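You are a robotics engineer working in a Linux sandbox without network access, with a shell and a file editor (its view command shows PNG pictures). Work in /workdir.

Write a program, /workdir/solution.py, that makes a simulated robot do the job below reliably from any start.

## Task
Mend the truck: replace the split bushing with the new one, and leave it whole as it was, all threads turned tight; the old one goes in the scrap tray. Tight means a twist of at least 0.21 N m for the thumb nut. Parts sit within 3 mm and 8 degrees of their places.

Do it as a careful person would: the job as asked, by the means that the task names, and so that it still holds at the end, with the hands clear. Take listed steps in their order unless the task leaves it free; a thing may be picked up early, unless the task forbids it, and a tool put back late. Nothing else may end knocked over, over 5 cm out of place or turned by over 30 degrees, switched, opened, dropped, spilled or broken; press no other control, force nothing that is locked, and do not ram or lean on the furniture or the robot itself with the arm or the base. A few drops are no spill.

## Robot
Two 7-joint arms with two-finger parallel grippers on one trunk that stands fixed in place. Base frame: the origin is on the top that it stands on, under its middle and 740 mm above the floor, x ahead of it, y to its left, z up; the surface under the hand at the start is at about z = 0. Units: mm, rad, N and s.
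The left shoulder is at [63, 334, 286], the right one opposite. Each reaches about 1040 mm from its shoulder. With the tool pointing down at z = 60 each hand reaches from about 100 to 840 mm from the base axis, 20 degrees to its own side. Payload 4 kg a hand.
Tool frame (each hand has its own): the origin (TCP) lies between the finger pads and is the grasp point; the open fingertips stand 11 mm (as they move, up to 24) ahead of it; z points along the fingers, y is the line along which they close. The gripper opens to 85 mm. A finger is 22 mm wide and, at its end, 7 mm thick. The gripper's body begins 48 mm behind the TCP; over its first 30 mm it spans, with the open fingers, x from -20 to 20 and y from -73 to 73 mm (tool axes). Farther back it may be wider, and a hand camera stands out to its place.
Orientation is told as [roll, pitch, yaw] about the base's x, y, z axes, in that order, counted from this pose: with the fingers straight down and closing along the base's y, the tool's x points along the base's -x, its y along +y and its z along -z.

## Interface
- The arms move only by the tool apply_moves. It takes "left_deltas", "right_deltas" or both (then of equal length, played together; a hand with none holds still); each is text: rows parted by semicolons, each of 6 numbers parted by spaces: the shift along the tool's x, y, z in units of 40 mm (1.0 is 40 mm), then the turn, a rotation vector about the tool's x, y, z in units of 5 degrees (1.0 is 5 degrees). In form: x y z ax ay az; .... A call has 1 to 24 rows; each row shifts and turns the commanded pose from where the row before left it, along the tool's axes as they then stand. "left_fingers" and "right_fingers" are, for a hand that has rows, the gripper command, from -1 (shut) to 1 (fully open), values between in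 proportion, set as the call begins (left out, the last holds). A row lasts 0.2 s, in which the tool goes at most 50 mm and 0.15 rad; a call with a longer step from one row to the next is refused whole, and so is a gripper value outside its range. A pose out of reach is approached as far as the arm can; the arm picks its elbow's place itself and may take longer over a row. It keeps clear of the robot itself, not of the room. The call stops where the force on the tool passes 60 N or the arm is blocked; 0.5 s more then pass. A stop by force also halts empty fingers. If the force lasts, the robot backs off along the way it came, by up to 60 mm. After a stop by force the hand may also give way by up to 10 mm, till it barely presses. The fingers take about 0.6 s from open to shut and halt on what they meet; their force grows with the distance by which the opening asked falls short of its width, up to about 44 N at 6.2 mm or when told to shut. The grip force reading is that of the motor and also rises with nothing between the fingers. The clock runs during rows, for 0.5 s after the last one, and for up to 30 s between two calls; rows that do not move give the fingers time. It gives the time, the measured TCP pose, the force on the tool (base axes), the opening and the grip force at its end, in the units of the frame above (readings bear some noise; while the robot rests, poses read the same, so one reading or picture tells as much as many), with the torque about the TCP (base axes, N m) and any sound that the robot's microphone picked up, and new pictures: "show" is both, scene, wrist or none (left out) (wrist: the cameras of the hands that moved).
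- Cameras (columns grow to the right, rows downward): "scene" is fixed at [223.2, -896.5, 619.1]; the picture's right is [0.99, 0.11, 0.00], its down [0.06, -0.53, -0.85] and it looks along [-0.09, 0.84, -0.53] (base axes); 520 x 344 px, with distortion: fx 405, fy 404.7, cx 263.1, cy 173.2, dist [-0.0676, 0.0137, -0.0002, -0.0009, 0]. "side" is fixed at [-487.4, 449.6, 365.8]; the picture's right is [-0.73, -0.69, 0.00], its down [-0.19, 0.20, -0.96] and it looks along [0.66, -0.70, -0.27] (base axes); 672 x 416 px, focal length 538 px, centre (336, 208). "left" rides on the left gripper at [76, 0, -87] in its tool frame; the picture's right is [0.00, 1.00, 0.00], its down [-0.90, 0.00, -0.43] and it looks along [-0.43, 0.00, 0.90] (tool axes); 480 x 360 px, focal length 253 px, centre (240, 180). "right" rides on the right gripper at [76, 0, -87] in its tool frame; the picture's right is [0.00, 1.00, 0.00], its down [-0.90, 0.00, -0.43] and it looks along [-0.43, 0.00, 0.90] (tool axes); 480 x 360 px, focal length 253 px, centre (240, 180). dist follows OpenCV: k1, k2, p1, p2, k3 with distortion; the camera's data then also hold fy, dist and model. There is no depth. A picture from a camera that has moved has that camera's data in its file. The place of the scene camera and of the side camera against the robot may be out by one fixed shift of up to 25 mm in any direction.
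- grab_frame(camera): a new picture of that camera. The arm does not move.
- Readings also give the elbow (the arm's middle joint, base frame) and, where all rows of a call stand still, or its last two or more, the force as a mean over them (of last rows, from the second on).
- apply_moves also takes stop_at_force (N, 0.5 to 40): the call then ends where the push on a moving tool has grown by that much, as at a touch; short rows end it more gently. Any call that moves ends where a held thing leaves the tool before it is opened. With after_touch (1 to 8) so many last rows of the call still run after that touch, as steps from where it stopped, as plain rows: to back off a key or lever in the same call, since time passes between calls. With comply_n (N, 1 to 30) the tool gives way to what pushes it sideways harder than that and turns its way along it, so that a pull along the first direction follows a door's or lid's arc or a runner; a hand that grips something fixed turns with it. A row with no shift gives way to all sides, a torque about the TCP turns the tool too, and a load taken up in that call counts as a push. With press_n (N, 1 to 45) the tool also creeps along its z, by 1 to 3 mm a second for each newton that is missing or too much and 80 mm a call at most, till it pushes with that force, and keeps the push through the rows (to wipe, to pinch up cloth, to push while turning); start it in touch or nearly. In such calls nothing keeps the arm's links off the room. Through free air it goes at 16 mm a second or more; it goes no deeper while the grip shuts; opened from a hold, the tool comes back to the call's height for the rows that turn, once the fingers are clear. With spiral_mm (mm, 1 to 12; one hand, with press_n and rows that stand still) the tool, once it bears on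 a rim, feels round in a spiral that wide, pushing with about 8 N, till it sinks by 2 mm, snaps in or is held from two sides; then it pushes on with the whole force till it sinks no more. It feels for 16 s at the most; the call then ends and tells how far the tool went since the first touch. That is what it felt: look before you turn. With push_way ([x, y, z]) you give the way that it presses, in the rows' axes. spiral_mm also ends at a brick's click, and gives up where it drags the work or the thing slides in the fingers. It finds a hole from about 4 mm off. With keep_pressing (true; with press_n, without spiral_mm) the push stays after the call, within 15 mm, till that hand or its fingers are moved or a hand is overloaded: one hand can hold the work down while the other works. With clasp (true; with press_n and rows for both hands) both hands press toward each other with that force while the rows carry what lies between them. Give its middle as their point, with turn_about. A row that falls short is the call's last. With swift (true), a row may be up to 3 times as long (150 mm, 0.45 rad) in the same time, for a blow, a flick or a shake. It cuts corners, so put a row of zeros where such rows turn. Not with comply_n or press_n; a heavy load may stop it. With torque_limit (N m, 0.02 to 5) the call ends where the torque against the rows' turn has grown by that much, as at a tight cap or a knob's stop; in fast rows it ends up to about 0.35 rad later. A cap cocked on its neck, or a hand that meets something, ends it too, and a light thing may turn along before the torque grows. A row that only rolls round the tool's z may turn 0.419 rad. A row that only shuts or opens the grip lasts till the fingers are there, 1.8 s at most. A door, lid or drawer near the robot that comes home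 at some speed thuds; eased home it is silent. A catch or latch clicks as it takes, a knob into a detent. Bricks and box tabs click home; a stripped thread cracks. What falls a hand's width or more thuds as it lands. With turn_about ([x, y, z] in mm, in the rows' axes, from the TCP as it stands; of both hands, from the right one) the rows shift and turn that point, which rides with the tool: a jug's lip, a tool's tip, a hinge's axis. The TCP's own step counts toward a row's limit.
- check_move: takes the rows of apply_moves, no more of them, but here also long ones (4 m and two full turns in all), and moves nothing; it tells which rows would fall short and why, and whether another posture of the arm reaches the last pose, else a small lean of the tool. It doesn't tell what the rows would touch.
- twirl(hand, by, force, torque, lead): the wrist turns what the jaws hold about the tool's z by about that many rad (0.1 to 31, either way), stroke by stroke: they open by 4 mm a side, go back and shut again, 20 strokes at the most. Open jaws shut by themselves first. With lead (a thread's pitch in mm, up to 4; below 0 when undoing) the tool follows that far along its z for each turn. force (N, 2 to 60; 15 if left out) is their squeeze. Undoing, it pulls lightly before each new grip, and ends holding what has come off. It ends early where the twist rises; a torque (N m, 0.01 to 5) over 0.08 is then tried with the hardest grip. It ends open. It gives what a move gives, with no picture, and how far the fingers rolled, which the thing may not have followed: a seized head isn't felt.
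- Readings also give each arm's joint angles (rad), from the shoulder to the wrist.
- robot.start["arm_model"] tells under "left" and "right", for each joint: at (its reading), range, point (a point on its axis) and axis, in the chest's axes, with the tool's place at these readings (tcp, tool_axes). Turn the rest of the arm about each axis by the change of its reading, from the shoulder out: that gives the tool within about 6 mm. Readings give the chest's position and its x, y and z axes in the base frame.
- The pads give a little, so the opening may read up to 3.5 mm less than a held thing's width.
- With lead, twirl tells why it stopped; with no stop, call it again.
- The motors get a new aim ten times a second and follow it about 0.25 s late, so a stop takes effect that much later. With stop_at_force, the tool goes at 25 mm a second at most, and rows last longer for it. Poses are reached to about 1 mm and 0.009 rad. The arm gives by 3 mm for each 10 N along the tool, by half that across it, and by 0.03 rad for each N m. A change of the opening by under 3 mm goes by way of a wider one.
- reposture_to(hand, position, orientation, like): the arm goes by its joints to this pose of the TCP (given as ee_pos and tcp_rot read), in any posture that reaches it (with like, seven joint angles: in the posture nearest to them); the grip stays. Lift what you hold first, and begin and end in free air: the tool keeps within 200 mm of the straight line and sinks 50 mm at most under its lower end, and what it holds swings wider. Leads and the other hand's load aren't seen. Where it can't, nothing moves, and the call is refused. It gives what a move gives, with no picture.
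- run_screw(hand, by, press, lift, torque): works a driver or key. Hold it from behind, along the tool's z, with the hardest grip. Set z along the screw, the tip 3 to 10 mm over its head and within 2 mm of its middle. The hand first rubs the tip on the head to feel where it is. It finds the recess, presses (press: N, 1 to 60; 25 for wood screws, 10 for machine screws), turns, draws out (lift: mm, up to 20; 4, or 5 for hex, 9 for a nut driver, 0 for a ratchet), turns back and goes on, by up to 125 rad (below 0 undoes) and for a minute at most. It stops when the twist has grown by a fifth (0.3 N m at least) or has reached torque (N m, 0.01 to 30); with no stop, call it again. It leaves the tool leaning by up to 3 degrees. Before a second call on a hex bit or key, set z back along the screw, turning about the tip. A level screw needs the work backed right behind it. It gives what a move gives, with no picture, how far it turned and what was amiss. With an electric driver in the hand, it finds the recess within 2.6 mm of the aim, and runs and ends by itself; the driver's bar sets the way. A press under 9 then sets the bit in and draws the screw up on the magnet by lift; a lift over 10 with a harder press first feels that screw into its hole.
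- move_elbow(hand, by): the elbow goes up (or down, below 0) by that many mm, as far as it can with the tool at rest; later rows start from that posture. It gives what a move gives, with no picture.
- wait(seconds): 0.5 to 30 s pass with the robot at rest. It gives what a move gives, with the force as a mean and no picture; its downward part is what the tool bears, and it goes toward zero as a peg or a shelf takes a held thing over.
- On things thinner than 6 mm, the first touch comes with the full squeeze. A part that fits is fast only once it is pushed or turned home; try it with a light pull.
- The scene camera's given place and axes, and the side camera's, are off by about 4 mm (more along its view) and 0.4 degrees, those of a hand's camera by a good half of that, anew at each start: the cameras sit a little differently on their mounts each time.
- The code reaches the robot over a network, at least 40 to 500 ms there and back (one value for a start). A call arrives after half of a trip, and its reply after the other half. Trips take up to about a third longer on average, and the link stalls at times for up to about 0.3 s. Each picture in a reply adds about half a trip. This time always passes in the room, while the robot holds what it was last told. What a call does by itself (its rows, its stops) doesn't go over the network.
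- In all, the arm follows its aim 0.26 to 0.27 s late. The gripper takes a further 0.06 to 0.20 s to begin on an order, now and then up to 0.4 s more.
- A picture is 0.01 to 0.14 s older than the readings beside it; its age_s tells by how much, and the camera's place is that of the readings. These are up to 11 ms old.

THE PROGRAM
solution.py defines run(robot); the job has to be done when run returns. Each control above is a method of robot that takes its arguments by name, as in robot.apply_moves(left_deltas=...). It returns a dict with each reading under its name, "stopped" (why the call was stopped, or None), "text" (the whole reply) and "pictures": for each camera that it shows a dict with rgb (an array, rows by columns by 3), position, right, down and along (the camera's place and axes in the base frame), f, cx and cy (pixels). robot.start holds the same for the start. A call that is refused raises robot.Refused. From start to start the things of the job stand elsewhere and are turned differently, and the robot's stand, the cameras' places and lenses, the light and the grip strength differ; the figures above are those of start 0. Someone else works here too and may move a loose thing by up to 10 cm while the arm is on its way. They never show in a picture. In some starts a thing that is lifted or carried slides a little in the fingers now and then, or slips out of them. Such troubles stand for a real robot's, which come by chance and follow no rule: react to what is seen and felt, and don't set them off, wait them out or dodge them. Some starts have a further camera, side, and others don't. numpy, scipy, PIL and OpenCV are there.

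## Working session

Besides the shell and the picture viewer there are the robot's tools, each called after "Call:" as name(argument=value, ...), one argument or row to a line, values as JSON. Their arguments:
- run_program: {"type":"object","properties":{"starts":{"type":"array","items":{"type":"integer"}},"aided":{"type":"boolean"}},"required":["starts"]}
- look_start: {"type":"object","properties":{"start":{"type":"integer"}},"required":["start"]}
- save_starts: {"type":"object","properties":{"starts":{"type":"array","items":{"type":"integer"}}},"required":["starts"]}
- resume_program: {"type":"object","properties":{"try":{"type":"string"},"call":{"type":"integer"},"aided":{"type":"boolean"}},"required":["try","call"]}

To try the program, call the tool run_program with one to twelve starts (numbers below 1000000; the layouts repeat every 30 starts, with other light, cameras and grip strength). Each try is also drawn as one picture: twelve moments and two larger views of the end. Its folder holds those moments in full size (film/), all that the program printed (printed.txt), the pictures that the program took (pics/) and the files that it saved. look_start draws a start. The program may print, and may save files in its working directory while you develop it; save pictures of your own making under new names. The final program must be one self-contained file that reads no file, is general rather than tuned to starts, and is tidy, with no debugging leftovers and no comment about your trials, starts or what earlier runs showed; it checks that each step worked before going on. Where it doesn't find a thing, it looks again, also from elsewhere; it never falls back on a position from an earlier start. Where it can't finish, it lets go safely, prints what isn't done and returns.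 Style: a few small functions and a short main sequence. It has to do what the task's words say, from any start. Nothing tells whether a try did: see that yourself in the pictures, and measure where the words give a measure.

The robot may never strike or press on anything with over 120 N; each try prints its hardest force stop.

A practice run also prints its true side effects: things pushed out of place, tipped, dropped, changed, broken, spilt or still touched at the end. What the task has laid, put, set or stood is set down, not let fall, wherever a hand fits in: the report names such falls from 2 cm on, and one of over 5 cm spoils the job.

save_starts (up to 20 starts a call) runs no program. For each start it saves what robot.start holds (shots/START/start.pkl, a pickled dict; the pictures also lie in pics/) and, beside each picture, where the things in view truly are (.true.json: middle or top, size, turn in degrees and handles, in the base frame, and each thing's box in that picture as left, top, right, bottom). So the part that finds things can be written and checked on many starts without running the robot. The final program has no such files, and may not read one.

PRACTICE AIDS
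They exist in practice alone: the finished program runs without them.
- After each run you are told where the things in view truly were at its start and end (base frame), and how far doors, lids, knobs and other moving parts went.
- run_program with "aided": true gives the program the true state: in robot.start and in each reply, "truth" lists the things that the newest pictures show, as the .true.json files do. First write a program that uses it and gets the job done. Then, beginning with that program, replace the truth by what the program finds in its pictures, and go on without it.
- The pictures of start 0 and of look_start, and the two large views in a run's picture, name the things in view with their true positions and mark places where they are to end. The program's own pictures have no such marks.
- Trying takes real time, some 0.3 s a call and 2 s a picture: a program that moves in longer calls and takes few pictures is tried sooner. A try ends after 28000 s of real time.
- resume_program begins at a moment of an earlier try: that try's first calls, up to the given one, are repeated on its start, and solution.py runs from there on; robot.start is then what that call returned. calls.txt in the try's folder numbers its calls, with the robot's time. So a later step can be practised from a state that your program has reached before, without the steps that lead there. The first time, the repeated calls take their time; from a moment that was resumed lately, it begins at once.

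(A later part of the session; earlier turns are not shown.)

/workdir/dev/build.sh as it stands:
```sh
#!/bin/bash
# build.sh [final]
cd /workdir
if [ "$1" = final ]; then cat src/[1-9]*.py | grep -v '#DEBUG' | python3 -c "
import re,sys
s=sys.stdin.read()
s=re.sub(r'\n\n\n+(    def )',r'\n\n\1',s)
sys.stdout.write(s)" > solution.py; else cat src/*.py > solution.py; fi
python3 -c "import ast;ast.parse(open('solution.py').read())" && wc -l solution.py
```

```bash
cd /workdir && cat src/3_view.py src/4_fit.py
```

```text
class View:
    """A picture of a hand camera with masks of its colours, and the camera's corrected pose."""

    def __init__(self, picture, error):
        axes = np.c_[picture["right"], picture["down"], picture["along"]]
        self.pose = frame(picture["position"], Rotation.from_matrix(axes).as_matrix()) @ step_of(error)
        self.focal, self.centre = picture["f"], np.array([picture["cx"], picture["cy"]]) - 0.5
        rgb = cv2.GaussianBlur(picture["rgb"].astype(np.float32), (0, 0), 0.7)
        self.tone = np.sqrt(rgb)
        hue, saturation, value = cv2.split(cv2.cvtColor(rgb, cv2.COLOR_RGB2HSV))
        self.table = table_mask(rgb)
        light = value / np.median(value[self.table] if self.table.any() else value)
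        warm = (hue > 17) & (hue < 52)
        self.orange, self.wood = warm & (saturation > 0.62), warm & (saturation > 0.33)
        self.brown = self.wood & (saturation < 0.75) & (light < 1.3)
        self.red = ((hue < 17) | (hue > 340)) & (saturation > 0.42)
        self.teal = (hue > 115) & (hue < 185) & (saturation > 0.2) & ~self.table
        self.black = light < 0.38
        self.dull = (light < 0.55) | ((saturation < 0.45) & (light < 1.3) & ~self.table)
        self.steel = (light > 0.45) & (saturation < 0.5)

    def project(self, points):
        local = (points - self.pose[:3, 3]) @ self.pose[:3, :3]
        return self.centre + self.focal * local[..., :2] / np.maximum(local[..., 2:], 1.0)

    def onto_level(self, pixels, z):
        rays = np.insert((np.atleast_2d(pixels) - self.centre) / self.focal, 2, 1.0, axis=1) @ self.pose[:3, :3].T
        return self.pose[:3, 3] + rays * (z - self.pose[2, 3]) / np.minimum(rays[:, 2:], -0.05)


def sample(image, pixels, outside=0.0):
    flat = np.clip(pixels.reshape(-1, pixels.shape[-2], 2), -9, 9999).astype(np.float32)
    values = cv2.remap(image.astype(np.float32, copy=False), flat, None, cv2.INTER_LINEAR, borderValue=[outside] * 3)
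    return values.reshape(pixels.shape[:-1] + image.shape[2:])


def opened(mask, size=5):
    return cv2.morphologyEx(mask.astype(np.uint8), cv2.MORPH_OPEN, np.ones((size, size))) > 0


def table_mask(rgb):
    """The pixels that show the bare table: smooth, and darker and more blue-green than the floor."""
    logs = np.log(cv2.GaussianBlur(rgb, (0, 0), 1.2) + 4)
    channels = cv2.GaussianBlur(logs, (0, 0), 1.0) @ np.array([(-1.35, 1.7, -0.35), (-0.5, 1, -0.5), (0, 1, 0)]).T
    smooth = opened(norm(np.gradient(logs, axis=(0, 1)), axis=(0, 3)) < 0.03)
    samples = channels[opened(smooth, 25) & (channels[..., 1] < 0.2) & (channels[..., 2] > 3.4)]
    if not len(samples):
        return smooth & False
    typical = np.median(samples[samples[:, 0] > np.percentile(samples[:, 0], 93) - 0.07], axis=0)
    tint, green, light = cv2.split(channels - typical)
    like = (tint > -0.08) & (tint - 0.22 * light > -0.12) & (abs(green) < 0.09) & (abs(light) < 0.6)
    return ndimage.binary_dilation(opened(smooth & like, 7), iterations=2)


class Bench:
    """Maps of the table: where it is bare, and how high the things on it may be."""

    CELL, TOP = 10.0, 280.0
    CORNER = np.array([-300.0, -1000.0])
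    CELLS = np.dstack(np.mgrid[0:130, 0:180]) * CELL + CORNER
    LEVELS = np.arange(0, TOP + 50, CELL)

    def __init__(self):
        self.seen_through = np.zeros((len(self.LEVELS), *self.CELLS.shape[:2]), bool)
        self.votes, self.low = np.zeros((2, *self.CELLS.shape[:2]))
        self.height = self.bare = self.inland = None

    def add(self, view):
        """Space is free where the table is seen through it; wood and the red tray are low."""
        pixels = view.project(np.stack([np.insert(self.CELLS, 2, z, axis=2) for z in self.LEVELS]))
        table = sample(view.table, pixels, outside=-9)
        table[:, norm(self.CELLS - view.pose[:2, 3], axis=2) > 650] = -9
        clear_of_fingers = (table[0] >= 0) & (pixels[0, ..., 1] < 210)
        self.seen_through |= table > 0.9
        self.votes += np.where(table[0] > 0.5, 1.0, -0.6 * clear_of_fingers)
        self.low += (sample(view.wood | view.red, pixels[1]) - 0.4) * clear_of_fingers
        patches, count = ndimage.label(opened(self.votes > 0.5))
        sizes = np.bincount(patches.ravel()) * (np.arange(count + 1) > 0)
        self.bare = (sizes > 0.2 * sizes.max())[patches]
        outline = cv2.convexHull(np.argwhere(self.bare.T).astype(np.int32))
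        on_table = cv2.fillConvexPoly(np.zeros(self.bare.shape, np.uint8), outline, 1) > 0
        self.inland = ndimage.distance_transform_edt(on_table) * self.CELL
        clear = ndimage.minimum_filter1d(self.seen_through, 4, axis=0, origin=-2)
        height = np.where(clear.any(0), np.minimum(self.LEVELS[clear.argmax(0)], self.TOP), self.TOP)
        low = ndimage.binary_dilation(ndimage.binary_opening(self.low > 0.2), iterations=2)
        height = np.where(on_table & low & (self.votes < 0.5), np.minimum(height, 20), height)
        self.height = ndimage.maximum_filter(np.where(on_table, height, self.TOP), 3)

    def lower(self, pose, corner, opposite, height):
        """Notes that nothing unknown stands higher than this within a rectangle about the pose."""
        local = carry(inv(pose), np.insert(self.CELLS, 2, 0, axis=2))[..., :2]
        inside = ((local > corner) & (local < opposite)).all(2)
        self.height[inside] = np.minimum(self.height[inside], height)

    def viewpoints(self):
        """Places spread over the table, well away from its edges and any wall there."""
        places = []
        for place in self.CELLS[self.inland > 180]:
            if all(norm(place - other) > 240 for other in places):
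                places.append(place)
        return [np.r_[place, 0] for place in places]

    def cells(self, points):
        cells = np.round((points[..., :2] - self.CORNER) / self.CELL).astype(int)
        return tuple(np.moveaxis(np.clip(cells, 0, np.array(self.votes.shape) - 1), -1, 0))

    def heights_of(self, points):
        heights = np.zeros(self.votes.shape)
        np.maximum.at(heights, self.cells(points), points[:, 2])
        return ndimage.maximum_filter(heights, 3)


def rim(centre, normal, radius, hole=False):
    """Outline of a round face that looks along normal: gives points and tangents as seen from an eye."""
    centre, normal = np.array(centre, float), np.array(normal, float)
    angles = np.linspace(0, TAU, 36, endpoint=False)[:, None]
    spokes = np.cos(angles) * X + np.sin(angles) * np.cross(normal, X)

    def seen(eye):
        points = centre + radius * spokes
        visible = ((eye - points) @ normal > 0) | ((((eye - points) * spokes).sum(1) > 0) & (not hole))
        return points[visible], np.cross(normal, spokes)[visible]
    return seen


def barrel(start, end, radius, end_radius=None):
    """The two flanks of a cylinder or a slim cone, as seen from an eye."""
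    line, radii = np.linspace(start, end, 9), np.linspace(radius, end_radius or radius, 9)[:, None]
    axis = (line[-1] - line[0]) / norm(line[-1] - line[0])

    def seen(eye):
        across = np.cross(axis, eye - line[0])
        distance = norm(across)
        if distance < 2 * radius:
            return np.zeros((2, 0, 3))
        towards, sine = np.cross(across, axis) / distance, radius / distance
        flanks = [line + radii * (sine * towards + side * math.sqrt(1 - sine**2) * across / distance) for side in (-1, 1)]
        return np.concatenate(flanks), np.tile(axis, (2 * len(line), 1))
    return seen


def straight(start, end):
    line = np.linspace(start, end, 9)
    return lambda eye: (line, np.tile((line[-1] - line[0]) / norm(line[-1] - line[0]), (len(line), 1)))


def rectangle(left, right, half_width, z):
    """The straight stretches of a level rectangle's sides."""
    corners = np.array([(left, -half_width, z), (left, half_width, z), (right, half_width, z), (right, -half_width, z)])
    return [straight(0.85 * a + 0.15 * b, 0.15 * a + 0.85 * b) for a, b in zip(corners, np.roll(corners, 1, axis=0))]


def outline(view, shape, pose):
    """The shape's visible edge points (in its own frame), their pixels and the edges' normals there."""
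    eye = carry(inv(pose), view.pose[:3, 3])
    points, tangents = map(np.concatenate, zip(*(edge(eye) for edge in shape)))
    pixels = view.project(carry(pose, points))
    along = view.project(carry(pose, points + 0.1 * tangents)) - pixels
    normals = along[:, ::-1] * [1, -1] / (norm(along, axis=1, keepdims=True) + 1e-9)
    inside = ((pixels > 3) & (pixels < 2 * view.centre - 3)).all(1)
    return points[inside], pixels[inside], normals[inside]


def nearest_edges(view, pixels, normals, reach):
    """For each pixel, how far along its normal the picture has an edge, and how clear (0 to 1) that is."""
    offsets = np.arange(-reach - 1, reach + 1.01, 0.25)
    profiles = sample(view.tone, pixels[:, None] + offsets[:, None] * normals[:, None])
    slope = norm(profiles[:, 4:] - profiles[:, :-4], axis=2)
    peaks = (slope[:, 1:-1] >= slope[:, :-2]) & (slope[:, 1:-1] >= slope[:, 2:])
    offsets, slope = offsets[3:-3], slope[:, 1:-1] * peaks
    best = (np.sqrt(slope) * np.exp(-0.5 * (offsets / reach) ** 2)).argmax(1)
    strength = slope[np.arange(len(best)), best]
    return offsets[best], strength**2 / (strength**2 + 0.15**2)


def fit(views, shape, pose, leeway, camera_leeway=STILL, reaches=NEAR):
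    """Moves the shape (and the camera on its mount) until its outline lies on the pictures' edges.

    The leeways tell how far off pose and camera may be, in mm and rad along their own axes.
    Gives the pose, the share of the outline that lies on an edge, and the camera's correction.
    """
    scale = np.r_[leeway, camera_leeway]
    change, support = np.zeros(12), 0.0

    def pixels_of(view, points, change):
        camera = view.pose @ inv(step_of(scale[6:] * change[6:])) @ inv(view.pose)
        return view.project(carry(camera @ pose @ step_of(scale[:6] * change[:6]), points))

    for reach in reaches:
        slopes, gaps, weights = [], [], []
        for view in views:
            points, _, normals = outline(view, shape, pose @ step_of(scale[:6] * change[:6]))
            if len(points):
                pixels = pixels_of(view, points, change)
                gap, weight = nearest_edges(view, pixels, normals, reach)
                moves = [pixels_of(view, points, change + 1e-3 * unit) - pixels for unit in np.eye(12)]
                slopes.append((np.array(moves) * normals).sum(2).T * 1e3)
                gaps.append(gap), weights.append(weight)
        if not gaps:
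            break
        slopes, gaps, weights = map(np.concatenate, (slopes, gaps, weights))
        support = np.sum(weights * (abs(gaps) < 0.9)) / max(len(gaps), 40)
        step = np.zeros(12)
        for _ in range(4):
            trust = weights / (1 + ((gaps - slopes @ step) / (0.3 * reach)) ** 2) ** 2 / (0.5 * reach) ** 2
            step = np.linalg.solve(slopes.T @ (trust[:, None] * slopes) + np.eye(12), slopes.T @ (trust * gaps) - change)
        change += step
    return pose @ step_of(scale[:6] * change[:6]), support, scale[6:] * change[6:]


def best_fit(views, shape, guesses, leeway, reaches):
    """The best of the fits from several first guesses, and its support."""
    fits = [fit(views, shape, guess, leeway, reaches=reaches)[:2] for guess in guesses]
    return max(fits, key=lambda result: result[1], default=(None, 0.0))
```

```bash
cd /workdir && cat src/5_things.py
```

```text
def blobs(view, mask, level, least, most):
    """Boxes (middle, size, angle) on that level round a mask's patches with an area in this range (mm2)."""
    labels, count = ndimage.label(opened(mask))
    patches = [view.onto_level(np.argwhere(labels == i + 1)[:, ::-1], level)[:, :2] for i in range(count)]
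    hulls = [cv2.convexHull(patch.astype(np.float32)) for patch in patches]
    return [cv2.minAreaRect(hull) for hull in hulls if least < cv2.contourArea(hull) < most]


def ring_faces(view, mask, plane, radius, half, least):
    """Places on a plane, within half pixels of its origin, that show a rim, a hole and this colour between."""
    step = 0.9 * norm(plane[:3, 3] - view.pose[:3, 3]) / view.focal
    grid = np.insert(np.dstack(np.mgrid[-half:half + 1, -half:half + 1]) * step, 2, 0, axis=2)
    pixels = view.project(carry(plane, grid))
    down, across = np.gradient(sample(view.tone, pixels), axis=(0, 1))
    slopes = down + 1j * across
    edges = (slopes**2).sum(2) / ((abs(slopes) ** 2).sum(2) + 0.2**2)
    span = int(radius / step) + 4
    spokes = np.dot(np.dstack(np.mgrid[-span:span + 1, -span:span + 1]), (step, 1j * step))
    outer, inner = (np.exp(-((abs(spokes) - size) / step) ** 2) for size in (radius, HOLE))
    rims = (0.6 * outer / outer.sum() + 0.4 * inner / inner.sum()) * np.exp(-2j * np.angle(spokes))
    face = (abs(spokes) > HOLE + 1) & (abs(spokes) < radius - 1)
    coloured = fftconvolve(sample(mask, pixels), face / face.sum(), "same")
    score = fftconvolve(edges, rims, "same").real * np.minimum(coloured / 0.7, 1)
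    peaks = (score == ndimage.maximum_filter(score, span)) & (score > least)
    return list(carry(plane, grid[peaks][np.argsort(-score[peaks])[:4]]))


def wheel_pairs(view, level):
    """Frames on the table midway between two teal wheels, with y along their axle, facing either way."""
    wheels = [np.r_[box[0], 0] for box in blobs(view, view.teal, level, 900, 9000)]
    return [frame((a + b) / 2, turn(UP * math.atan2(a[0] - b[0], b[1] - a[1])))
            for a in wheels for b in wheels if 140 < norm(a - b) < 220]


def wheel_edges(middle):
    edges = []
    for out in (Y, -Y):
        edges += [barrel(middle + 80 * out, middle + 104 * out, 32.5), barrel(middle + 67 * out, middle + 70 * out, 10.4),
                  rim(middle + 70.7 * out, -out, 28.7, hole=True), rim(middle + 108.8 * out, out, 31.3)]
    return edges


class Thing:
    """Something to be found in pictures, from first guesses and by the fit of its edges."""

    pose, eye, support, tumbles, perched = None, None, 0.0, 0, False
    leeway, least_support = (10, 10, 0, 0, 0, 0.1), 0.42

    def findings(self, views, doubt):
        """Poses that it may have, each with its support and the view that shows it."""
        return [(*fit([view], self.shape, guess, self.leeway, reaches=FAR)[:2], view)
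                for view in views for guess in self.guesses(view)]

    def spot(self, views, doubt):
        """Takes the best supported pose, if any is good enough; doubt marks unlikely places down."""
        results = [(support - doubt(pose), pose, view) for pose, support, view in self.findings(views, doubt)]
        support, pose, view = max(results, key=lambda result: result[0], default=(0.0, None, None))
        log(f"       find {self.name} in {len(views)}:", sorted([round(float(r[0]), 2) for r in results])[::-1][:6], show(pose))  #DEBUG
        if support > self.least_support:
            self.pose, self.eye, self.support = pose, view.pose[:3, 3], support
        return support > self.least_support


class Truck(Thing):
    """The whole truck: origin on the table under the kingpin, x towards the axle."""

    name, axle, pivot_cup = "truck", AXLE + 55 * UP, frame((52.5, 0, 20))
    shape = (wheel_edges(axle) + rectangle(-39.8, 89.6, 49.66, 16.5)
             + [rim(92.95 * UP, UP, 14.5), rim(PIN_TOP * UP, UP, 4.27, hole=True)])

    def guesses(self, view):
        return [pair @ frame(-AXLE[0] * X) for pair in wheel_pairs(view, self.axle[2])]

    def blocks(self, points):
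        """Which of the points lie within its base plate."""
        return (abs(carry(inv(self.pose), points) - 24.9 * X) < (68, 53, 17)).all(1)


class Tray(Thing):
    name, floor = "scrap tray", 4.0
    shape = rectangle(-55, 55, 45, 28)

    def guesses(self, view):
        return [frame((*middle, 0), turn(UP * (angle + 90 * (size[1] > size[0])) * DEG))
                for middle, size, angle in blobs(view, view.red, 28, 5000, 16000)]

    def blocks(self, points):
        """Which of the points lie within its walls."""
        local = abs(carry(inv(self.pose), points))
        return (local < (62, 52, 30)).all(1) & (local[:, :2] > (46, 36)).any(1)

    def holds(self, part):
        return (abs(carry(inv(self.pose), part.pose[:3, 3])) < (52, 42, 25)).all()


class Hanger(Thing):
    """Origin under the middle of its ring, x towards the axle and the tail by which it is held."""

    name, seat, stop, width, opening, room = "wheel hanger", 55.0, 55.0, 23.5, 36.0, 25.0
    leeway, lean = (8, 8, 5, 0.03, 0.12, 0.1), 12.5 * DEG
    pin_turns, pin_lean = (0.0,), 13 * DEG
    shape = wheel_edges(AXLE) + [rim(5.85 * UP, UP, 17.65, hole=True), rim(5.85 * UP, UP, 5.45, hole=True),
                                 straight((59.3, -9, 9.2), (59.3, 9, 9.2))]
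    bulk = np.array([AXLE + (x, side * y, z) for x, z in ((-30, 10), (-15, 28), (15, 28), (30, 10), (0, -32))
                     for y in (72, 90, 108) for side in (-1, 1)]
                    + [AXLE + (0, y, 12) for y in range(-60, 61, 20)] + [(-12, 0, 6), (8, 0, 6), (55, 0, 10)])
    lying = frame(32.5 * UP, turn(Y * -24 * DEG)) @ frame(-AXLE)
    held = inv(frame(AXLE, attitude(0, lean)) @ frame((-26, 0, -4)))
    clear = staticmethod(backed)

    def guesses(self, view):
        rests = (self.lying, frame(self.seat * UP - AXLE[0] * X))
        return [self.pose] + [pair @ rest for rest in rests for pair in wheel_pairs(view, carry(rest, AXLE)[2])]

    def grips(self):
        """The ways to hold it: the tool's lean, the turns that leave it the same, and its pose in the tool."""
        return [(self.lean, spins([0]), self.held)]

    def in_hand(self, view, expected):
        """Its pose in the fingers, or None if it has slid there."""
        pose, support, _ = fit([view], self.shape, expected, (5, 1, 5, 0.02, 0.12, 0.02), reaches=FAR)
        log(f"       grip {self.name} {support:.2f} {row_between(expected, pose)}")  #DEBUG
        return pose if support > 0.45 and alike(pose, expected, 4.5, 7 * DEG) else None


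class Ring(Thing):
    """A round part with a hole: origin in the middle of its underside."""

    room, opening, least_support, handled = 40.0, 42.0, 0.6, False
    turns, levels = np.arange(12) * 30 * DEG, (0, 14, 35, 55, 72, 88)

    def __init__(self, name, colours, seat, height, width, radii, sided=False, lift=1.2, pin_turns=turns, pin_lean=31 * DEG):
        self.name, self.colours, self.seat, self.stop, self.height, self.width = name, colours.split(), seat, seat, height, width
        self.radii, self.sided, self.lift, self.pin_turns, self.pin_lean = radii, sided, lift, pin_turns, pin_lean
        self.shape = [rim((height - 0.2) * UP, UP, HOLE, hole=True), rim(0.2 * UP, -UP, HOLE, hole=True), *self.body()]
        self.bulk = np.array([(x, y, z) for x in (-9, 9) for y in (-9, 9) for z in (0, height)])
        self.rests = [np.eye(4), self.tilted(90 * DEG), frame(height * UP, turn(Y * math.pi))]

    def body(self):
        top, foot = (self.height - 0.4) * UP, 0.1 * UP
        return [rim(top, UP, self.radii[0]), rim(foot, -UP, self.radii[1]),
                barrel(foot + UP, top - UP, self.width / 2, self.radii[0] if self.sided else None)]

    def tilted(self, angle):
        return frame(self.width / 2 * UP, turn(Y * angle)) @ frame(-self.height / 2 * UP)

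    @property
    def tumbles(self):
        """By how many quarter turns it lies off upright."""
        return round(1 - self.pose[2, 2])

    @property
    def lying(self):
        """How to set it down: upright or, if it has tumbled, so that it settles a quarter turn nearer to that."""
        return self.tilted((90 * self.tumbles - 68) * DEG) if self.tumbles else self.rests[0]

    @property
    def level(self):
        return (self.pose @ inv(self.rests[self.tumbles]))[2, 3]

    @property
    def perched(self):
        """Whether it lies askew or up on the truck."""
        return self.level > 25 or abs(self.pose[2, 2] - self.rests[self.tumbles][2, 2]) > (0.005, 0.1)[self.tumbles % 2]

    @staticmethod
    def clear(tool, distance):
        return shifted(tool, distance * UP)

    def flat_guesses(self, view, levels, near=None):
        """Where it may lie flat: by its shape alone near a place, else also by its colour all over the view."""
        mask, middle, half = getattr(view, self.colours[0]), view.centre, 300
        if near is not None:
            mask, middle, half = np.ones(mask.shape), view.project(near), 30
        faces = zip(self.radii, self.rests[::2] if self.sided else self.rests[:1])
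        return [frame(place - self.height * UP) @ rest for radius, rest in faces for level in levels for place in
                ring_faces(view, mask, frame(view.onto_level(middle, level + self.height)[0]), radius, half, 0.47)]

    def side_guesses(self, view, levels):
        places = [np.r_[box[0], level] for colour in self.colours for level in levels
                  for box in blobs(view, getattr(view, colour), level + self.width / 2, 200, 1500)]
        return [frame(place, turn(UP * yaw)) @ self.rests[1] for yaw in self.turns[:12 if self.sided else 6]
                for place in places if self.height > 10 and norm((place - view.pose[:3, 3])[:2]) < 250]

    def refit(self, views, guess, tilt=0.0, reaches=NEAR):
        """The fit from a guess that lies flat or on its side; it may tilt from that by about so much."""
        if abs(guess[2, 2]) > 0.7:
            return fit(views, self.shape, guess, (5, 5, 12, tilt, tilt, 0), reaches=reaches)[:2]
        x_down = spun(guess, math.atan2(-guess[2, 1], -guess[2, 0]))
        return fit(views, self.shape, x_down, (4, 6, 6, 0.3, tilt, 0), reaches=reaches)[:2]

    def candidates(self, view, doubt, levels):
        """Fits in one view, in rounds: where it last was, flat anywhere, and on its side if it may have fallen."""
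        def fits(guesses, reaches=NEAR):
            return [(*self.refit([view], guess, 0, reaches), view) for guess in guesses if doubt(guess) < 0.3]

        if self.pose is not None:
            yield fits(self.flat_guesses(view, levels, carry(self.pose, self.height / 2 * UP)))
        yield fits(self.flat_guesses(view, levels))
        if self.handled:
            yield [(pose, support - 0.08, view) for pose, support, _ in fits(self.side_guesses(view, levels[::4]), (7,) + NEAR)]

    def findings(self, views, doubt):
        if len(views) > 1:
            found = [result for view in views for results in self.candidates(view, doubt, self.levels) for result in results]
            return self.cross_checked(found, views)
        found = []
        if views and self.pose is not None and (self.perched or self.tumbles):
            return [(*fit(views, self.shape, self.pose, (2, 2, 2, 0.03, 0.03, 0))[:2], views[0])]
        for results in self.candidates(views[0], doubt, self.levels[:2]) if views else []:
            found += results
            if any(support - doubt(pose) > 0.78 for pose, support, _ in found):
                break
        return found

    def jointly(self, views, guess, tilt, reaches):
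        """The fit to all views at once, rated by the two that show it best."""
        pose = self.refit(views, guess, tilt, reaches)[0]
        supports = sorted(fit([view], self.shape, pose, STILL, reaches=(1.5,))[1] for view in views)
        return pose, np.mean(supports[-2:]) - 0.2 * tilt, min(views, key=lambda view: norm((view.pose - pose)[:3, 3]))

    def cross_checked(self, found, views):
        """Fits at the places on which most views agree: either way up, also askew, and from a little aside."""
        middles = np.array([carry(pose, self.height / 2 * UP) for pose, _, _ in found]).reshape(-1, 3)
        near = norm((middles[:, None] - middles) * (1, 1, 0.5), axis=2) < 7
        votes = sum(np.max(near * [support * (seer is view) for _, support, seer in found], axis=1, initial=0) for view in views)
        distinct = []
        for i in np.argsort(-votes - [support for _, support, _ in found]):
            if not any(near[i, j] and abs(found[i][0][:3, 2] @ found[j][0][:3, 2]) > 0.9 for j in distinct):
                distinct.append(i)
        results = [self.jointly(views, found[i][0] @ side, tilt, FAR[2:])
                   for i in distinct[:10] for side in self.rests[:3 if self.sided else 1:2] for tilt in (0.0, 0.25)]
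        best = sorted(results, key=lambda result: -result[1])[:3]
        return results + [self.jointly(views, shifted(pose, sign * shift), 0.25, NEAR)
                          for pose, _, _ in best for shift in np.diag([2, 2, 4]) for sign in (-1, 1)]

    def bring_to(self, level):
        """Corrects the pose along the line of sight, so that it rests on this level."""
        line = self.pose[:3, 3] + self.height * self.pose[:3, 2] - self.eye
        self.pose = shifted(self.pose, line / line[2] * (level - self.level))

    def grip(self, lean, lift=None):
        """The tool's pose with the fingertips just above what the part rests on, and well down over its rim."""
        lift, slope = lift or self.lift, abs(math.tan(lean)) + 1e-9
        aside = max(11 * math.cos(lean) - (self.height - 3 - lift) / slope, 0)
        return backed(frame((-math.copysign(aside, lean), 0, lift + 11 * abs(math.sin(lean))), attitude(0, lean)), TIPS)

    def grips(self):
        """As for the hanger; a tumbled ring is held so that the hand can tip it over."""
        turns = spins(np.arange(24) * 15 * DEG)
        if self.tumbles == 1:
            turns = turns[:1] + [frame(self.height * UP, turn(X * math.pi))] * (not self.sided)
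        if self.tumbles:
            return [(lean, turns, inv(spin @ self.grip(lean, 2)) @ self.rests[self.tumbles])
                    for lean, spin in zip(np.array([-8, -22, -40, 32, 45]) * DEG, spins([math.pi] * 3 + [0] * 2))]
        return [(lean, turns, inv(self.grip(lean))) for lean in np.array([0, 5, -5, 10, -10, 20, -20, 30, -30, 45]) * DEG]

    def in_hand(self, view, expected):
        """Its pose in the fingers, or None if it has slid there."""
        top = expected @ frame(self.height * UP)
        faces = ring_faces(view, np.ones(view.table.shape), top, self.radii[0], 65, 0.3)
        log(f"       grip {self.name}", [carry(inv(top), f).round(1)[:2] for f in faces])  #DEBUG
        if not faces or norm(faces[0] - top[:3, 3]) > 3.2:
            return None
        return fit([view], self.shape, shifted(expected, faces[0] - top[:3, 3]), (1, 0.5, 0.3, 0, 0.02, 0), reaches=NEAR[2:])[0]


class Nut(Ring):
    """A knurled head on a narrow collar, which shows only from the side and from below."""

    def body(self):
        collar = rim(0.3 * UP, -UP, self.radii[1])
        return [rim(14.9 * UP, UP, self.radii[0]), rim(5.2 * UP, -UP, 14.3), barrel(6 * UP, 14 * UP, self.width / 2),
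                lambda eye: collar(eye) if eye[2] < 0.45 * norm(eye) else np.zeros((2, 0, 3))]
```

```bash
cd /workdir && sed -n 1,290p src/6_job.py
```

```text
class Workshop:
    """The two arms, what they have seen, and the ways of moving among the things."""

    def __init__(self, robot):
        self.robot, self.bench = robot, Bench()
        self.arms = [Arm(robot, "left"), Arm(robot, "right")]
        self.arm, self.helper = self.arms
        self.truck, self.tray, self.hanger = Truck(), Tray(), Hanger()
        along_axle = dict(pin_turns=(0, math.pi), pin_lean=11 * DEG)
        self.nut = Nut("thumb nut", "dull black", 79, 16, 29.4, (14.1, 9.0), sided=True, lift=7, pin_lean=0)
        self.washer = Ring("thick washer", "steel", 73, 6, 26.7, (13.4, 12.0), lift=0.5, **along_axle)
        self.cone = Ring("cone bushing", "red", 61, 12, 24.3, (10.55, 12.2), sided=True, **along_axle)
        self.old = Ring("split bushing", "brown", 40, 15, 24.6, (12.55, 12.1))
        self.new = Ring("new bushing", "orange", 40, 15, 24.6, (12.55, 12.1))
        self.nut.stop = THREAD_TOP
        self.parts = [self.nut, self.washer, self.cone, self.hanger, self.old, self.new]
        self.reserved, self.tried, self.in_vain = np.zeros((0, 3)), [], []

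    def other(self, arm):
        return self.arms[arm is self.arms[0]]

    def seat(self, part):
        return self.truck.pose @ frame(part.seat * UP)

    def on_pin(self, part):
        return norm((part.pose - self.truck.pose)[:2, 3]) < 6 and part.pose[2, 3] > part.seat - 6

    def under_hanger(self, part):
        along, across, height = carry(inv(self.truck.pose), part.pose[:3, 3])
        return self.on_pin(self.hanger) and -35 < along < 100 and 14 < abs(across) + abs(along) and abs(across) < 135 and height < 45

    def others(self, part):
        """Points on the other parts, but for the rings on the kingpin."""
        others = [other for other in self.parts if other is not part and other.pose is not None]
        return np.concatenate([np.zeros((0, 3))] + [carry(other.pose, other.bulk) for other in others
                                                    if other is self.hanger or not self.on_pin(other)])

    def clash(self, arm, margin, part=None):
        """A measure of how deep the hand and its load reach into things at a pose."""
        things = np.maximum(self.bench.height, self.bench.heights_of(self.others(part or arm.load)))
        pin = np.zeros(3) if self.truck.pose is None else self.truck.pose[:3, 3]
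        with_pin = np.maximum(things, self.bench.heights_of(pin + self.nut.bulk + (PIN_TOP - self.nut.height) * UP))
        hull = np.r_[HAND, carry(arm.held, arm.load.bulk)] if arm.load else HAND

        def depth(pose):
            points = carry(pose, hull)
            heights = with_pin if margin or norm((pose[:3, 3] - pin)[:2]) > 70 else things
            blocked = sum(fixture.blocks(points).sum() for fixture in (self.truck, self.tray) if fixture.pose is not None)
            return np.clip(heights[self.bench.cells(points)] + margin - points[:, 2], 0, 40).sum() + 80 * blocked
        return depth

    def routes(self, arm, target):
        """Ways across to above the target, the lowest first: direct, or with the arm drawn in while it swings."""
        lowest = max(arm.aim[2, 3], target[2, 3])
        heights = np.arange(lowest, max(lowest, 320) + 30, 30)
        for z in heights:
            yield [arm.raised(end, z) for end in (arm.aim, target)]
        for radius, z in itertools.product((450, 320), heights[::-2][::-1]):
            ends = [arm.raised(end, z) for end in (arm.aim, target)]
            bends = [at_height(arm.from_polar(np.r_[min(polar[0], radius), polar[1:]]), z) for polar in map(arm.polar, ends)]
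            if all(map(arm.reaches, bends)):
                yield [ends[0], *bends, ends[1]]

    def route(self, arm, target):
        """Waypoints to the target, by the first way that is free or else the least obstructed one, and its cost."""
        if alike(arm.aim, target, 25, 10 * DEG):
            return [target], 0.0
        depth, other, rated = self.clash(arm, 25), self.other(arm), []
        for route in self.routes(arm, target):
            clash = max(depth(pose) + 10 * arm.crowding(pose, other) for leg in zip(route, route[1:]) for pose in arm.path(*leg, 30))
            rated.append((route + [target], clash + 0.2 * route[0][2, 3] + 10 * len(route)))
            if not clash:
                return rated[-1]
        return min(rated, key=lambda pair: pair[1])

    def travel(self, arm, target):
        for waypoint in self.route(arm, target)[0][:-1]:
            arm.go(waypoint, within=8)
            arm.settle()
        if self.clash(arm, 0)(target) and arm.feel(target, 8, 6):
            arm.move(shifted(arm.aim, 30 * UP))
            raise Trouble(f"something is in the {arm.side} hand's way")
        arm.go(target)

    def choose(self, arm, options, part=None):
        """Of the options (cost, hover pose, final pose, ...) the best whose way the arm can follow, without its cost."""
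        depth, other = self.clash(arm, 0, part), self.other(arm)

        def rating(option):
            cost, hover, final = option[:3]
            return (cost + depth(hover) + 0.5 * depth(final) + 4 * abs(arm.polar(hover)[3] - arm.polar(arm.aim)[3])
                    + 5 * arm.crowding(at_height(hover, 170), other)
                    + 150 * sum(alike(final, tried, 30, angle * DEG) for tried in self.tried for angle in (12, 40)))

        feasible = (option for option in options if arm.reaches(option[1]) and arm.reaches(option[2])
                    and arm.crowding(option[1], other) < CROWDED and depth(option[1]) < 400)
        ranked = sorted(itertools.islice(feasible, 400), key=rating)
        for first in range(0, min(len(ranked), 120), 30):
            routed = [(option, *self.route(arm, option[1])) for option in ranked[first:first + 30]]
            for option, route, cost in sorted(routed, key=lambda entry: rating(entry[0]) + entry[2]):
                if arm.can_follow(route + [option[2]], other):
                    log(f"       chosen, cost {rating(option):.0f}, clash {depth(option[1]):.0f} {depth(option[2]):.0f} top {route[0][2, 3]:.0f} legs {len(route)} way {cost - 0.2 * route[0][2, 3] - 10 * (len(route) - 1):.0f}")  #DEBUG
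                    return option[1:]
        return None

    def approach(self, arm, options):
        """Takes the hand to the best option's hover pose, and gives its final pose."""
        choice = self.choose(arm, options)
        if choice is None:
            raise Trouble(f"the {arm.side} hand finds no way to its aim")
        self.travel(arm, choice[0])
        return choice[1]

    def make_way_for(self, arm):
        other = self.other(arm)
        rest = other.tucked
        if self.truck.pose is not None:
            rest = max(rest, other.home, key=lambda pose: norm((pose - self.truck.pose)[:2, 3]))
        if not alike(other.pose, rest, 20, 10 * DEG):
            self.travel(other, rest)

    def orbit(self, arm, place, z, rolls=(45, 135, 225, 315)):
        """Views from above a place, to all sides."""
        polar = arm.polar(frame((*place[:2], z), DOWN))
        polar[0] = np.clip(polar[0], 200, 600)
        if abs(arm.polar(arm.aim)[3] - rolls[0] * DEG) > math.pi * 0.75:
            rolls = rolls[::-1]
        for roll in rolls:
            pose = arm.from_polar(np.r_[polar[:3], roll * DEG, 0, 0, 0])
            if (z > 300 or not self.clash(arm, 10)(pose)) and arm.can_follow(self.route(arm, pose)[0], self.other(arm)):
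                self.travel(arm, pose)
                yield arm.look()

    def doubt(self, thing, pose):
        """How unlikely the thing is to be there: on another part, off the bare table, or where it was sought in vain."""
        def near(other):
            return norm((pose - other)[:3, 3] * (1, 1, 0.5)) < 14

        if thing not in self.parts:
            return 0.0
        if norm((pose - self.truck.pose)[:2, 3]) < 14:
            return float(pose[2, 3] < thing.seat - 6)
        cell = self.bench.cells(pose[:, 3])
        taken = [part.pose for part in self.parts if part is not thing and part.pose is not None and not self.on_pin(part)]
        if self.bench.inland[cell] == 0 or any(map(near, taken + [self.truck.pose @ self.truck.pivot_cup])):
            return 1.0
        astray = not self.bench.bare[cell] and thing in (self.nut, self.washer, self.cone)
        return 0.28 * sum(map(near, self.in_vain)) + astray * (0.07 + 0.12 * (self.bench.height[cell] > 100))

    def sight(self, thing, views):
        """Notes where the thing is, and tells whether the views show it."""
        return thing.spot(list(views), lambda pose: self.doubt(thing, pose))

    def confirm(self, thing, arm):
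        """Looks from near at a ring that was seen only faintly, and tells whether it is there."""
        if not isinstance(thing, Ring) or thing.support > 0.85 or norm(thing.eye - thing.pose[:3, 3]) < 300:
            return True
        close = list(self.orbit(arm, thing.pose[:3, 3], 170))
        if len(close) < 2 or self.sight(thing, close):
            return True
        self.in_vain.append(thing.pose)
        return False

    def search(self, thing):
        """Looks for the thing where it last was, round the truck and all over the table."""
        known = [other.pose[:3, 3] for other in (thing, self.truck) if other.pose is not None]
        rounds = [(self.arm, place, z) for place in known for z in (170, 330)]
        for place in sorted(self.bench.viewpoints(), key=lambda place: norm(place - known[0]) if known else 0):
            rounds.append((min(self.arms, key=lambda arm: norm(place - arm.shoulder)), place, 330))
        for arm, place, z in rounds:
            self.make_way_for(arm)
            if self.sight(thing, self.orbit(arm, place, z)) and self.confirm(thing, arm):
                return
        raise Lost(f"the {thing.name} is nowhere to be seen")

    def survey(self):
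        """Looks over the table, picks the arm that works, and measures the truck and that arm's camera."""
        views = [View(self.robot.start["pictures"][arm.side], STILL) for arm in self.arms]
        for arm, wrist, yaw in zip(self.arms, ((380, 20, 650), (420, -440, 650)), (0.0, 0.35)):
            arm.go(arm.home)
            for lean in (5 * DEG, 28 * DEG):
                arm.go(frame(wrist, attitude(yaw, lean)) @ frame(WRIST * UP), within=8)
                views.append(arm.look())
        for view in views:
            self.bench.add(view)
        if not self.sight(self.truck, views[2:]):
            self.search(self.truck)
        pin = self.truck.pose[:3, 3]
        self.arm, self.helper = sorted(self.arms, key=lambda arm: abs(norm((pin - arm.shoulder)[:2]) - 440)
                                       + 1000 * (not arm.reaches(arm.upright(pin + 115 * UP, math.pi))))
        self.make_way_for(self.arm)
        close = list(self.orbit(self.arm, pin, 325))
        for view in close:
            self.bench.add(view)
        self.sight(self.truck, close)
        self.measure_truck(close)
        self.bench.lower(self.truck.pose, (-55, -135), (105, 135), 30)
        close += self.orbit(self.arm, self.truck.pose[:3, 3], 160)
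        self.measure_truck(close)
        for thing in (self.new, self.tray):
            if not (self.sight(thing, views[2:] + close) and self.confirm(thing, self.arm)):
                self.search(thing)
        if self.bench.height[self.bench.cells(carry(self.new.pose, 4 * self.new.bulk))].max() > 60:
            for view in self.orbit(self.arm, self.new.pose[:3, 3], 325):
                self.bench.add(view)
        self.bench.lower(self.truck.pose, (-55, -135), (105, 135), 30)
        self.reserved = carry(self.free_spot(self.arm, self.hanger, Hanger.held)[1] @ Hanger.held, Hanger.bulk)
        cv2.imwrite("bench.png", cv2.resize(np.c_[self.bench.height * 0.9, self.bench.bare * 255.0][::-1, ::-1].astype(np.uint8), None, fx=3, fy=3, interpolation=0))  #DEBUG

    def measure_truck(self, views):
        truck, axle = self.truck, frame(AXLE[0] * X)
        guesses = [truck.pose, spun(truck.pose @ axle, math.pi) @ inv(axle)]
        pose = best_fit(views, truck.shape, guesses, truck.leeway, FAR)[0]
        truck.pose, support, error = fit(views, truck.shape, pose, truck.leeway, (2, 2, 3.5, 0.004, 0.004, 0.004), (6, 6) + NEAR)
        log("       truck", show(truck.pose), support, error[:3], error[3:] / DEG)  #DEBUG
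        if support < 0.45 or len(views) < 4:
            raise Trouble("the truck does not look as it should")
        self.arm.camera_error = self.arm.camera_error + error
        for view in views:
            view.pose = view.pose @ step_of(error)
        for part in self.parts[:-1]:
            part.pose = self.seat(part)
        self.nut.pin_turns = [yaw_and_tilt(inv(truck.pose[:3, :3]) @ self.arm.upright(truck.pose[:3, 3], WOUND)[:3, :3])[0]]

    def free_spot(self, arm, part, held):
        """Hover and final pose for setting the part down on bare table near the truck."""
        taken = np.r_[self.others(part), self.reserved[:0 if part is self.hanger else None]]
        free = self.bench.bare & (self.bench.heights_of(taken) == 0)
        room = ndimage.distance_transform_edt(free) * Bench.CELL
        places = np.insert(Bench.CELLS[::2, ::2][room[::2, ::2] > part.room], 2, 0, axis=1)
        if part is not self.hanger:
            places = np.array([place for place in places if self.arm.reaches(self.arm.upright(place + 25 * UP, math.pi))]).reshape(-1, 3)
        spokes = carry(inv(self.truck.pose), places)
        beyond = (part is not self.hanger) & (spokes[:, 0] + 75 > 0.5 * abs(spokes[:, 1]))
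        options = []
        for yaw in Ring.turns:
            pose = spun(np.eye(4), yaw) @ part.lying
            least = room[self.bench.cells(places[:, None] + carry(pose, part.bulk))].min(1)
            costs = (0.2 * norm(spokes, axis=1) + 25 * beyond + np.maximum(part.room + 30 - least, 0)
                     + 0.3 * np.maximum(160 - self.bench.inland[self.bench.cells(places)], 0))
            options += [(cost, place, pose) for cost, place in zip(costs[least > part.room], places[least > part.room])]
        finals = ((cost, shifted(pose, place) @ inv(held)) for cost, place, pose in sorted(options, key=lambda option: option[0]))
        choice = self.choose(arm, ((cost, shifted(final, 35 * UP), final) for cost, final in finals), part)
        if choice is None:
            raise Trouble(f"there is no room for the {part.name}")
        return choice


class Mechanic(Workshop):
    """The steps of the job."""

    def grips(self, arm, part):
        """Options for gripping the part where it is, each with its pose in the hand and whether it fits the kingpin so."""
        depth, on_pin = self.clash(arm, 0, part), self.on_pin(part)
        ready = arm is self.arm and (on_pin or not (part.tumbles or part.perched))
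        for lean, turns, held in part.grips():
            at_pin = [self.seat(part) @ spin @ inv(held) for spin in spins(part.pin_turns)]
            costs = [0.5 * depth(pose) for pose in at_pin if ready and abs(lean) <= part.pin_lean and arm.reaches(pose)]
            for spin in spins(part.pin_turns) * bool(costs) if on_pin else turns:
                final = part.pose @ spin @ inv(held)
                cost = 5 * (lean < 0) + min(costs, default=100) + 2 * norm(yaw_and_tilt(final[:3, :3])[1]) / DEG
                yield cost, part.clear(final, 60), final, held, bool(costs)

    def hover_over(self, arm, part):
        """Brings the open hand over the part as it lies now; gives the grip and the rest of its option, or None."""
        for _ in range(5):
            self.make_way_for(arm)
            choice = self.choose(arm, self.grips(arm, part), part)
            if choice is None:
                return None
            hover, grip, *rest = choice
            self.tried.append(grip)
            self.travel(arm, hover)
            arm.fingers(part.opening)
            if self.on_pin(part) and part is not self.hanger:
                return grip, *rest
            before = part.pose
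            if not self.sight(part, [arm.look()]):
                self.search(part)
            elif alike(before, part.pose, 18, 12 * DEG):
                return part.pose @ inv(before) @ grip, *rest
        self.in_vain.append(part.pose)
        raise Trouble(f"the {part.name} does not stay where it was seen")

    def sound(self, arm, ring, grip):
        """Touches what the ring rests on with the open fingertips, and corrects the grip by that."""
        before, ground = ring.pose, grip[2, 3] - carry(grip, [(-11, 0, 22.4), (11, 0, 22.4)])[:, 2].min()
        arm.go(ring.clear(grip, 34), 15)
```

```bash
cd /workdir && sed -n 290,572p src/6_job.py
```

```text
        arm.go(ring.clear(grip, 34), 15)
        arm.slide(ground - 4 - arm.aim[2, 3], 4, 4)
        log(f"       level {ring.level:.1f} -> {arm.position[2] - ground:.1f}")  #DEBUG
        if arm.position[2] - ground > max(ring.level, 0) + 5:
            arm.release(ring)
            raise Trouble(f"something beside the {ring.name} is in the fingers' way")
        ring.bring_to(arm.position[2] - ground)
        return ring.pose @ inv(before) @ grip

    def pick(self, arm, part, grip, held):
        """Goes down from above the part, grips it and lifts it clear."""
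        if self.on_pin(part) or part.perched or part is self.hanger:
            arm.go(part.clear(grip, 34), 15, within=1.2)
        else:
            grip = self.sound(arm, part, grip)
            arm.go(part.clear(grip, 6), 4, within=1.0)
        if arm.feel(grip, 5) and arm.feel(grip, 5) and not alike(arm.pose, grip, 3, 5 * DEG):
            arm.release(part)
            raise Trouble(f"the fingers do not get down to the {part.name}")
        if not arm.shut_on(part):
            self.miss(arm, part)
        arm.load, arm.held = part, shifted(held, row_between(arm.pose, grip)[:3] * (1, 0, 1))
        if not arm.slide(PIN_TOP + 12 - part.seat if self.on_pin(part) else 25, 12, 5):
            arm.release(part)
            self.in_vain.append(part.pose)
            raise Trouble(f"the {part.name} does not come free")

    def miss(self, arm, part):
        arm.release(part)
        part.pose = frame(part.pose[:3, 3] * (1, 1, 0))
        raise Trouble(f"the fingers have missed the {part.name}")

    def take(self, part):
        """Gets the part into the working hand; one that has tumbled or lies out of its way is first laid right."""
        if part is self.nut and self.on_pin(part):
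            return self.unscrew()
        for _ in range(5):
            for arm in (self.arm, self.helper):
                if choice := self.hover_over(arm, part):
                    break
            else:
                self.in_vain.append(part.pose)
                break
            grip, held, fits_pin = choice
            self.pick(arm, part, grip, held)
            if fits_pin:
                return
            self.park(part, arm)
        raise Trouble(f"no hand gets at the {part.name}")

    def locate(self, part):
        """Finds a part anew; one that was let go over the kingpin and shows nowhere near is felt for there."""
        if not self.on_pin(part):
            self.search(part)
        elif not self.sight(part, self.orbit(self.arm, part.pose[:3, 3], 170)):
            part.pose = at_height(part.pose, min(part.pose[2, 3], part.stop))
        if self.on_pin(part):
            part.pose = at_height(self.seat(part), np.clip(part.pose[2, 3], part.seat, PIN_TOP))

    def transfer(self, part, put):
        """Takes the part and puts it away, anew after each trouble; one that may be under the hanger is only dug out."""
        self.tried, self.in_vain = [], []
        for attempt in range(10):
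            try:
                if self.helper.load:
                    self.park(part, self.helper)
                if not self.arm.load:
                    if attempt:
                        self.locate(part)
                    if part is self.old and self.tray.holds(part):
                        return
                    if part is not self.hanger and self.under_hanger(part):
                        raise Lost(f"the {part.name} lies under the hanger")
                    self.take(part)
                return put(part)
            except Trouble as trouble:
                print(f"Trying again: {trouble}.")
            except Lost as lost:
                if self.arm.load or part is self.hanger or not self.on_pin(self.hanger):
                    raise
                print(f"Taking the hanger off: {lost}.")
                self.strip(but=part)
                return self.transfer(part, self.park)
        raise Failure(f"the {part.name} could not be put in its place")

    def strip(self, but=None):
        for part in (self.nut, self.washer, self.cone, self.hanger):
            if part is not but and self.on_pin(part):
                log("== take off", part.name)  #DEBUG
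                self.transfer(part, self.park)

    def discard(self):
        self.transfer(self.old, self.scrap)

    def rebuild(self):
        for _ in range(16):
            missing = [part for part in (self.new, self.hanger, self.cone, self.washer, self.nut) if not self.on_pin(part)]
            if not missing:
                return
            log("== put on", missing[0].name)  #DEBUG
            self.transfer(missing[0], self.screw_on if missing[0] is self.nut else self.mount)
        raise Failure("parts keep falling under the hanger")

    def set_down(self, arm, final, floor):
        """Lowers the load till it bears on the floor under the final pose, lets go, and sees where it lies."""
        part = arm.load
        self.tried.append(final)
        rest = final[2, 3] + floor - carry(final @ arm.held, part.bulk)[:, 2].min()
        arm.go(at_height(final, rest + 30), 15)
        if arm.slide(-38, 3, 4) or arm.position[2] > rest + 15:
            arm.go(shifted(final, 35 * UP), 15)
            raise Trouble(f"the {part.name} does not come to rest where it should")
        arm.release(part)
        if not self.sight(part, [arm.look()]):
            self.sight(part, self.orbit(arm, part.pose[:3, 3], 170))

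    def gates(self, pose):
        """Rated poses level with this one over the kingpin: a ring is raised and lowered beside the truck, if it can be."""
        sides = [] if self.arm.load is self.hanger else [(-75, 0, 0), (-70, 45, 0), (-70, -45, 0)]
        return [(abs(side[1]), shifted(pose, self.truck.pose[:3, :3] @ side)) for side in sides] + [(250, pose)]

    def leave_pin(self):
        arm = self.arm
        if arm.load and arm.load_height() > PIN_TOP + 5 and norm((arm.pose @ arm.held - self.truck.pose)[:2, 3]) < 10:
            arm.go((self.choose(arm, [(cost, gate, gate) for cost, gate in self.gates(arm.aim)]) or [arm.aim])[0])

    def park(self, part, arm=None):
        arm = arm or self.arm
        self.leave_pin()
        hover, final = self.free_spot(arm, part, arm.held)
        self.travel(arm, hover)
        self.set_down(arm, final, 0.0)

    def scrap(self, part):
        arm, grasp = self.arm, frame(-carry(self.arm.held, part.height / 2 * UP))
        self.leave_pin()
        for _ in range(3):
            middle = self.tray.pose[:3, 3]
            finals = [(abs(lean) + 5 * (lean < 0), frame(middle + 14 * UP, attitude(yaw, lean * DEG)) @ grasp)
                      for lean in range(-30, 31, 10) for yaw in np.arange(18) * 20 * DEG]
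            final = self.approach(arm, [(cost, shifted(final, 70 * UP), final) for cost, final in finals])
            if not self.sight(self.tray, [arm.look()]):
                self.search(self.tray)
            elif norm(self.tray.pose[:3, 3] - middle) < 15:
                self.set_down(arm, shifted(final, self.tray.pose[:3, 3] - middle), self.tray.floor)
                break
        if arm.load or not self.tray.holds(part):
            raise Trouble(f"the {part.name} is not in the tray")

    def find_pin(self, seat):
        """Pecks and wiggles round the kingpin's top with the held part; tells whether that has gone onto it."""
        arm = self.arm
        if not arm.slide(PIN_TOP + 3 - arm.load_height(), 5, 3):
            return False
        for i in range(12):
            arm.go(at_height(shifted(seat, math.sqrt(0.8 * i) * way(2.4 * i)), PIN_TOP + 3) @ inv(arm.held), 4, within=1.0)
            touched = arm.feel(shifted(arm.aim, -8 * UP), 4, step=1.2)
            if not touched or arm.load_height() < PIN_TOP - 3 or arm.load is not self.hanger and arm.wiggle(2, 3.5) > 1.8:
                return True
        return False

    def thread(self, part):
        """Feels the part down the kingpin; if it has slid in the fingers or sticks, it is laid down for a new grip."""
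        arm = self.arm
        finals = [at_height(self.seat(part), part.stop) @ spin @ inv(arm.held) for spin in spins(part.pin_turns)]
        rise = (PIN_TOP + 14 - part.stop) * UP
        final = self.approach(arm, [(*gate, final) for final in finals for gate in self.gates(shifted(final, rise))])
        arm.go(shifted(final, rise))
        seat = final @ arm.held
        seen = part.in_hand(arm.look(), arm.pose @ arm.held)
        if seen is not None:
            arm.held = inv(arm.pose) @ seen
            if self.find_pin(seat):
                for force in (4, 5, 7):
                    arm.slide(part.stop - 4 - arm.load_height(), force, 2)
                    if abs(arm.load_height() - part.stop) < 2.5:
                        return
            if not arm.slide(PIN_TOP + 14 - arm.load_height(), 12, 4):
                arm.release(part)
                raise Trouble(f"the {part.name} sticks on the kingpin")
        self.park(part)
        raise Trouble(f"the {part.name} " + ("has slid in the fingers" if seen is None else "does not go down the kingpin"))

    def mount(self, part):
        self.thread(part)
        self.arm.release(part)
        part.pose = self.seat(part)
        if part is self.hanger and not (self.sight(part, [self.arm.look()]) and alike(part.pose, self.seat(part), 3.5, 6.5 * DEG)):
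            raise Trouble("the wheel hanger does not sit in its place")

    def regrip_nut(self, roll):
        """Opens the fingers, winds the wrist to this roll and grips the nut anew."""
        arm, nut = self.arm, self.nut
        arm.load = None
        arm.fingers(nut.opening)
        arm.roll(arm.polar(arm.aim)[3] - roll)
        if abs(arm.joints[2]) > 1.4:
            arm.go(shifted(arm.aim, 60 * UP), 15)
            arm.settle()
            arm.go(shifted(arm.aim, -30 * UP), 15, within=1.5)
        arm.go(arm.upright(carry(nut.pose, nut.grip(0)[:3, 3]), roll), 6, within=1.0)
        if not arm.shut_on(nut):
            self.miss(arm, nut)

    def stroke(self, angle, **options):
        """Turns the gripped nut and follows it along the thread; tells whether the twist stopped that."""
        arm, nut = self.arm, self.nut
        height = np.clip(nut.pose[2, 3] - angle / TAU * PITCH, nut.seat, THREAD_TOP)
        if angle > 0:
            arm.move(shifted(arm.aim, -UP))
        nut.pose = at_height(self.seat(nut), height)
        return arm.roll(angle, **options)

    def unscrew(self):
        arm, nut = self.arm, self.nut
        self.travel(arm, arm.upright(self.truck.pose[:3, 3] + 155 * UP, UNWOUND))
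        for _ in range(16):
            self.regrip_nut(UNWOUND)
            self.stroke(UNWOUND - WOUND)
            if nut.pose[2, 3] > THREAD_TOP - 1.5 and not arm.feel(shifted(arm.aim, 6 * UP), 5, step=1.5):
                arm.load, arm.held = nut, inv(nut.grip(0))
                return arm.go(shifted(arm.aim, 14 * UP), 5)
        arm.release(nut)
        raise Trouble("the thumb nut does not come off")

    def screw_on(self, nut):
        arm = self.arm
        self.thread(nut)
        arm.load, nut.pose = None, at_height(self.seat(nut), THREAD_TOP)
        for _ in range(18):
            if self.stroke(WOUND - UNWOUND, torque_limit=0.15) and self.tighten():
                return arm.release(nut)
            self.regrip_nut(WOUND)
        arm.release(nut)
        raise Trouble("the thumb nut does not get tight")

    def tighten(self):
        arm = self.arm
        arm.read(self.robot.twirl(hand=arm.side, by=1.2, force=30, torque=TIGHT, lead=PITCH))
        arm.aim = arm.pose
        log_move(arm, 0)  #DEBUG
        return "rose to the torque" in str(arm.reply["stopped"])

    def inspect(self):
        """Measures the nut and the hanger on the finished truck."""
        views = list(self.orbit(self.arm, self.truck.pose[:3, 3], 155))
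        for part, leeway in ((self.nut, (1, 1, 4, 0, 0, 0)), (self.hanger, (3, 3, 3, 0.03, 0.01, 0.1))):
            pose, support, _ = fit(views, part.shape, self.seat(part), leeway, reaches=(8, 8) + NEAR)
            log(f"       inspect {part.name} {support:.2f}", row_between(self.seat(part), pose))  #DEBUG
            if not alike(pose, self.seat(part), 3, 8 * DEG):
                raise Failure(f"the {part.name} is not in its place")

    def withdraw(self):
        """Sets down whatever is still held and takes the hands clear."""
        for arm in self.arms:
            try:
                if arm.load:
                    self.park(arm.load, arm)
            except (Failure, self.robot.Refused):
                with contextlib.suppress(Trouble):
                    if arm.load:
                        arm.slide(10 - arm.position[2], 4, 4)
                        arm.release(arm.load)
            if arm.width < 33:
                arm.fingers(Ring.opening)
            arm.move(at_height(arm.aim, max(arm.position[2], 240)))


def run(robot):
    job = Mechanic(robot)
    steps = [("find the truck, the new bushing and the scrap tray", job.survey),
             ("take off the nut, the washer, the cone bushing and the hanger", job.strip),
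             ("put the split bushing in the scrap tray", job.discard),
             ("mount the new bushing and the other parts, and tighten the nut", job.rebuild),
             ("check the finished truck", job.inspect)]
    try:
        while steps:
            log("==", steps[0][0])  #DEBUG
            steps[0][1]()
            steps.pop(0)
    except (Failure, robot.Refused) as failure:
        print(f"Stopped: {failure}. Not done: {'; '.join(name for name, _ in steps)}.")
    job.withdraw()
```

```bash
cd /workdir && bash dev/build.sh final && grep -n -E '\blog\(|log_|show\(|DEBUG|truth|imwrite|open\(' solution.py | head; python3 -m pyflakes solution.py 2>/dev/null | head; df -h /workdir | tail -1; nproc
```

```text
1362 solution.py
355:    logs = np.log(cv2.GaussianBlur(rgb, (0, 0), 1.2) + 4)
/dev/vda        252G  1.9G   80G   3% /
2
```

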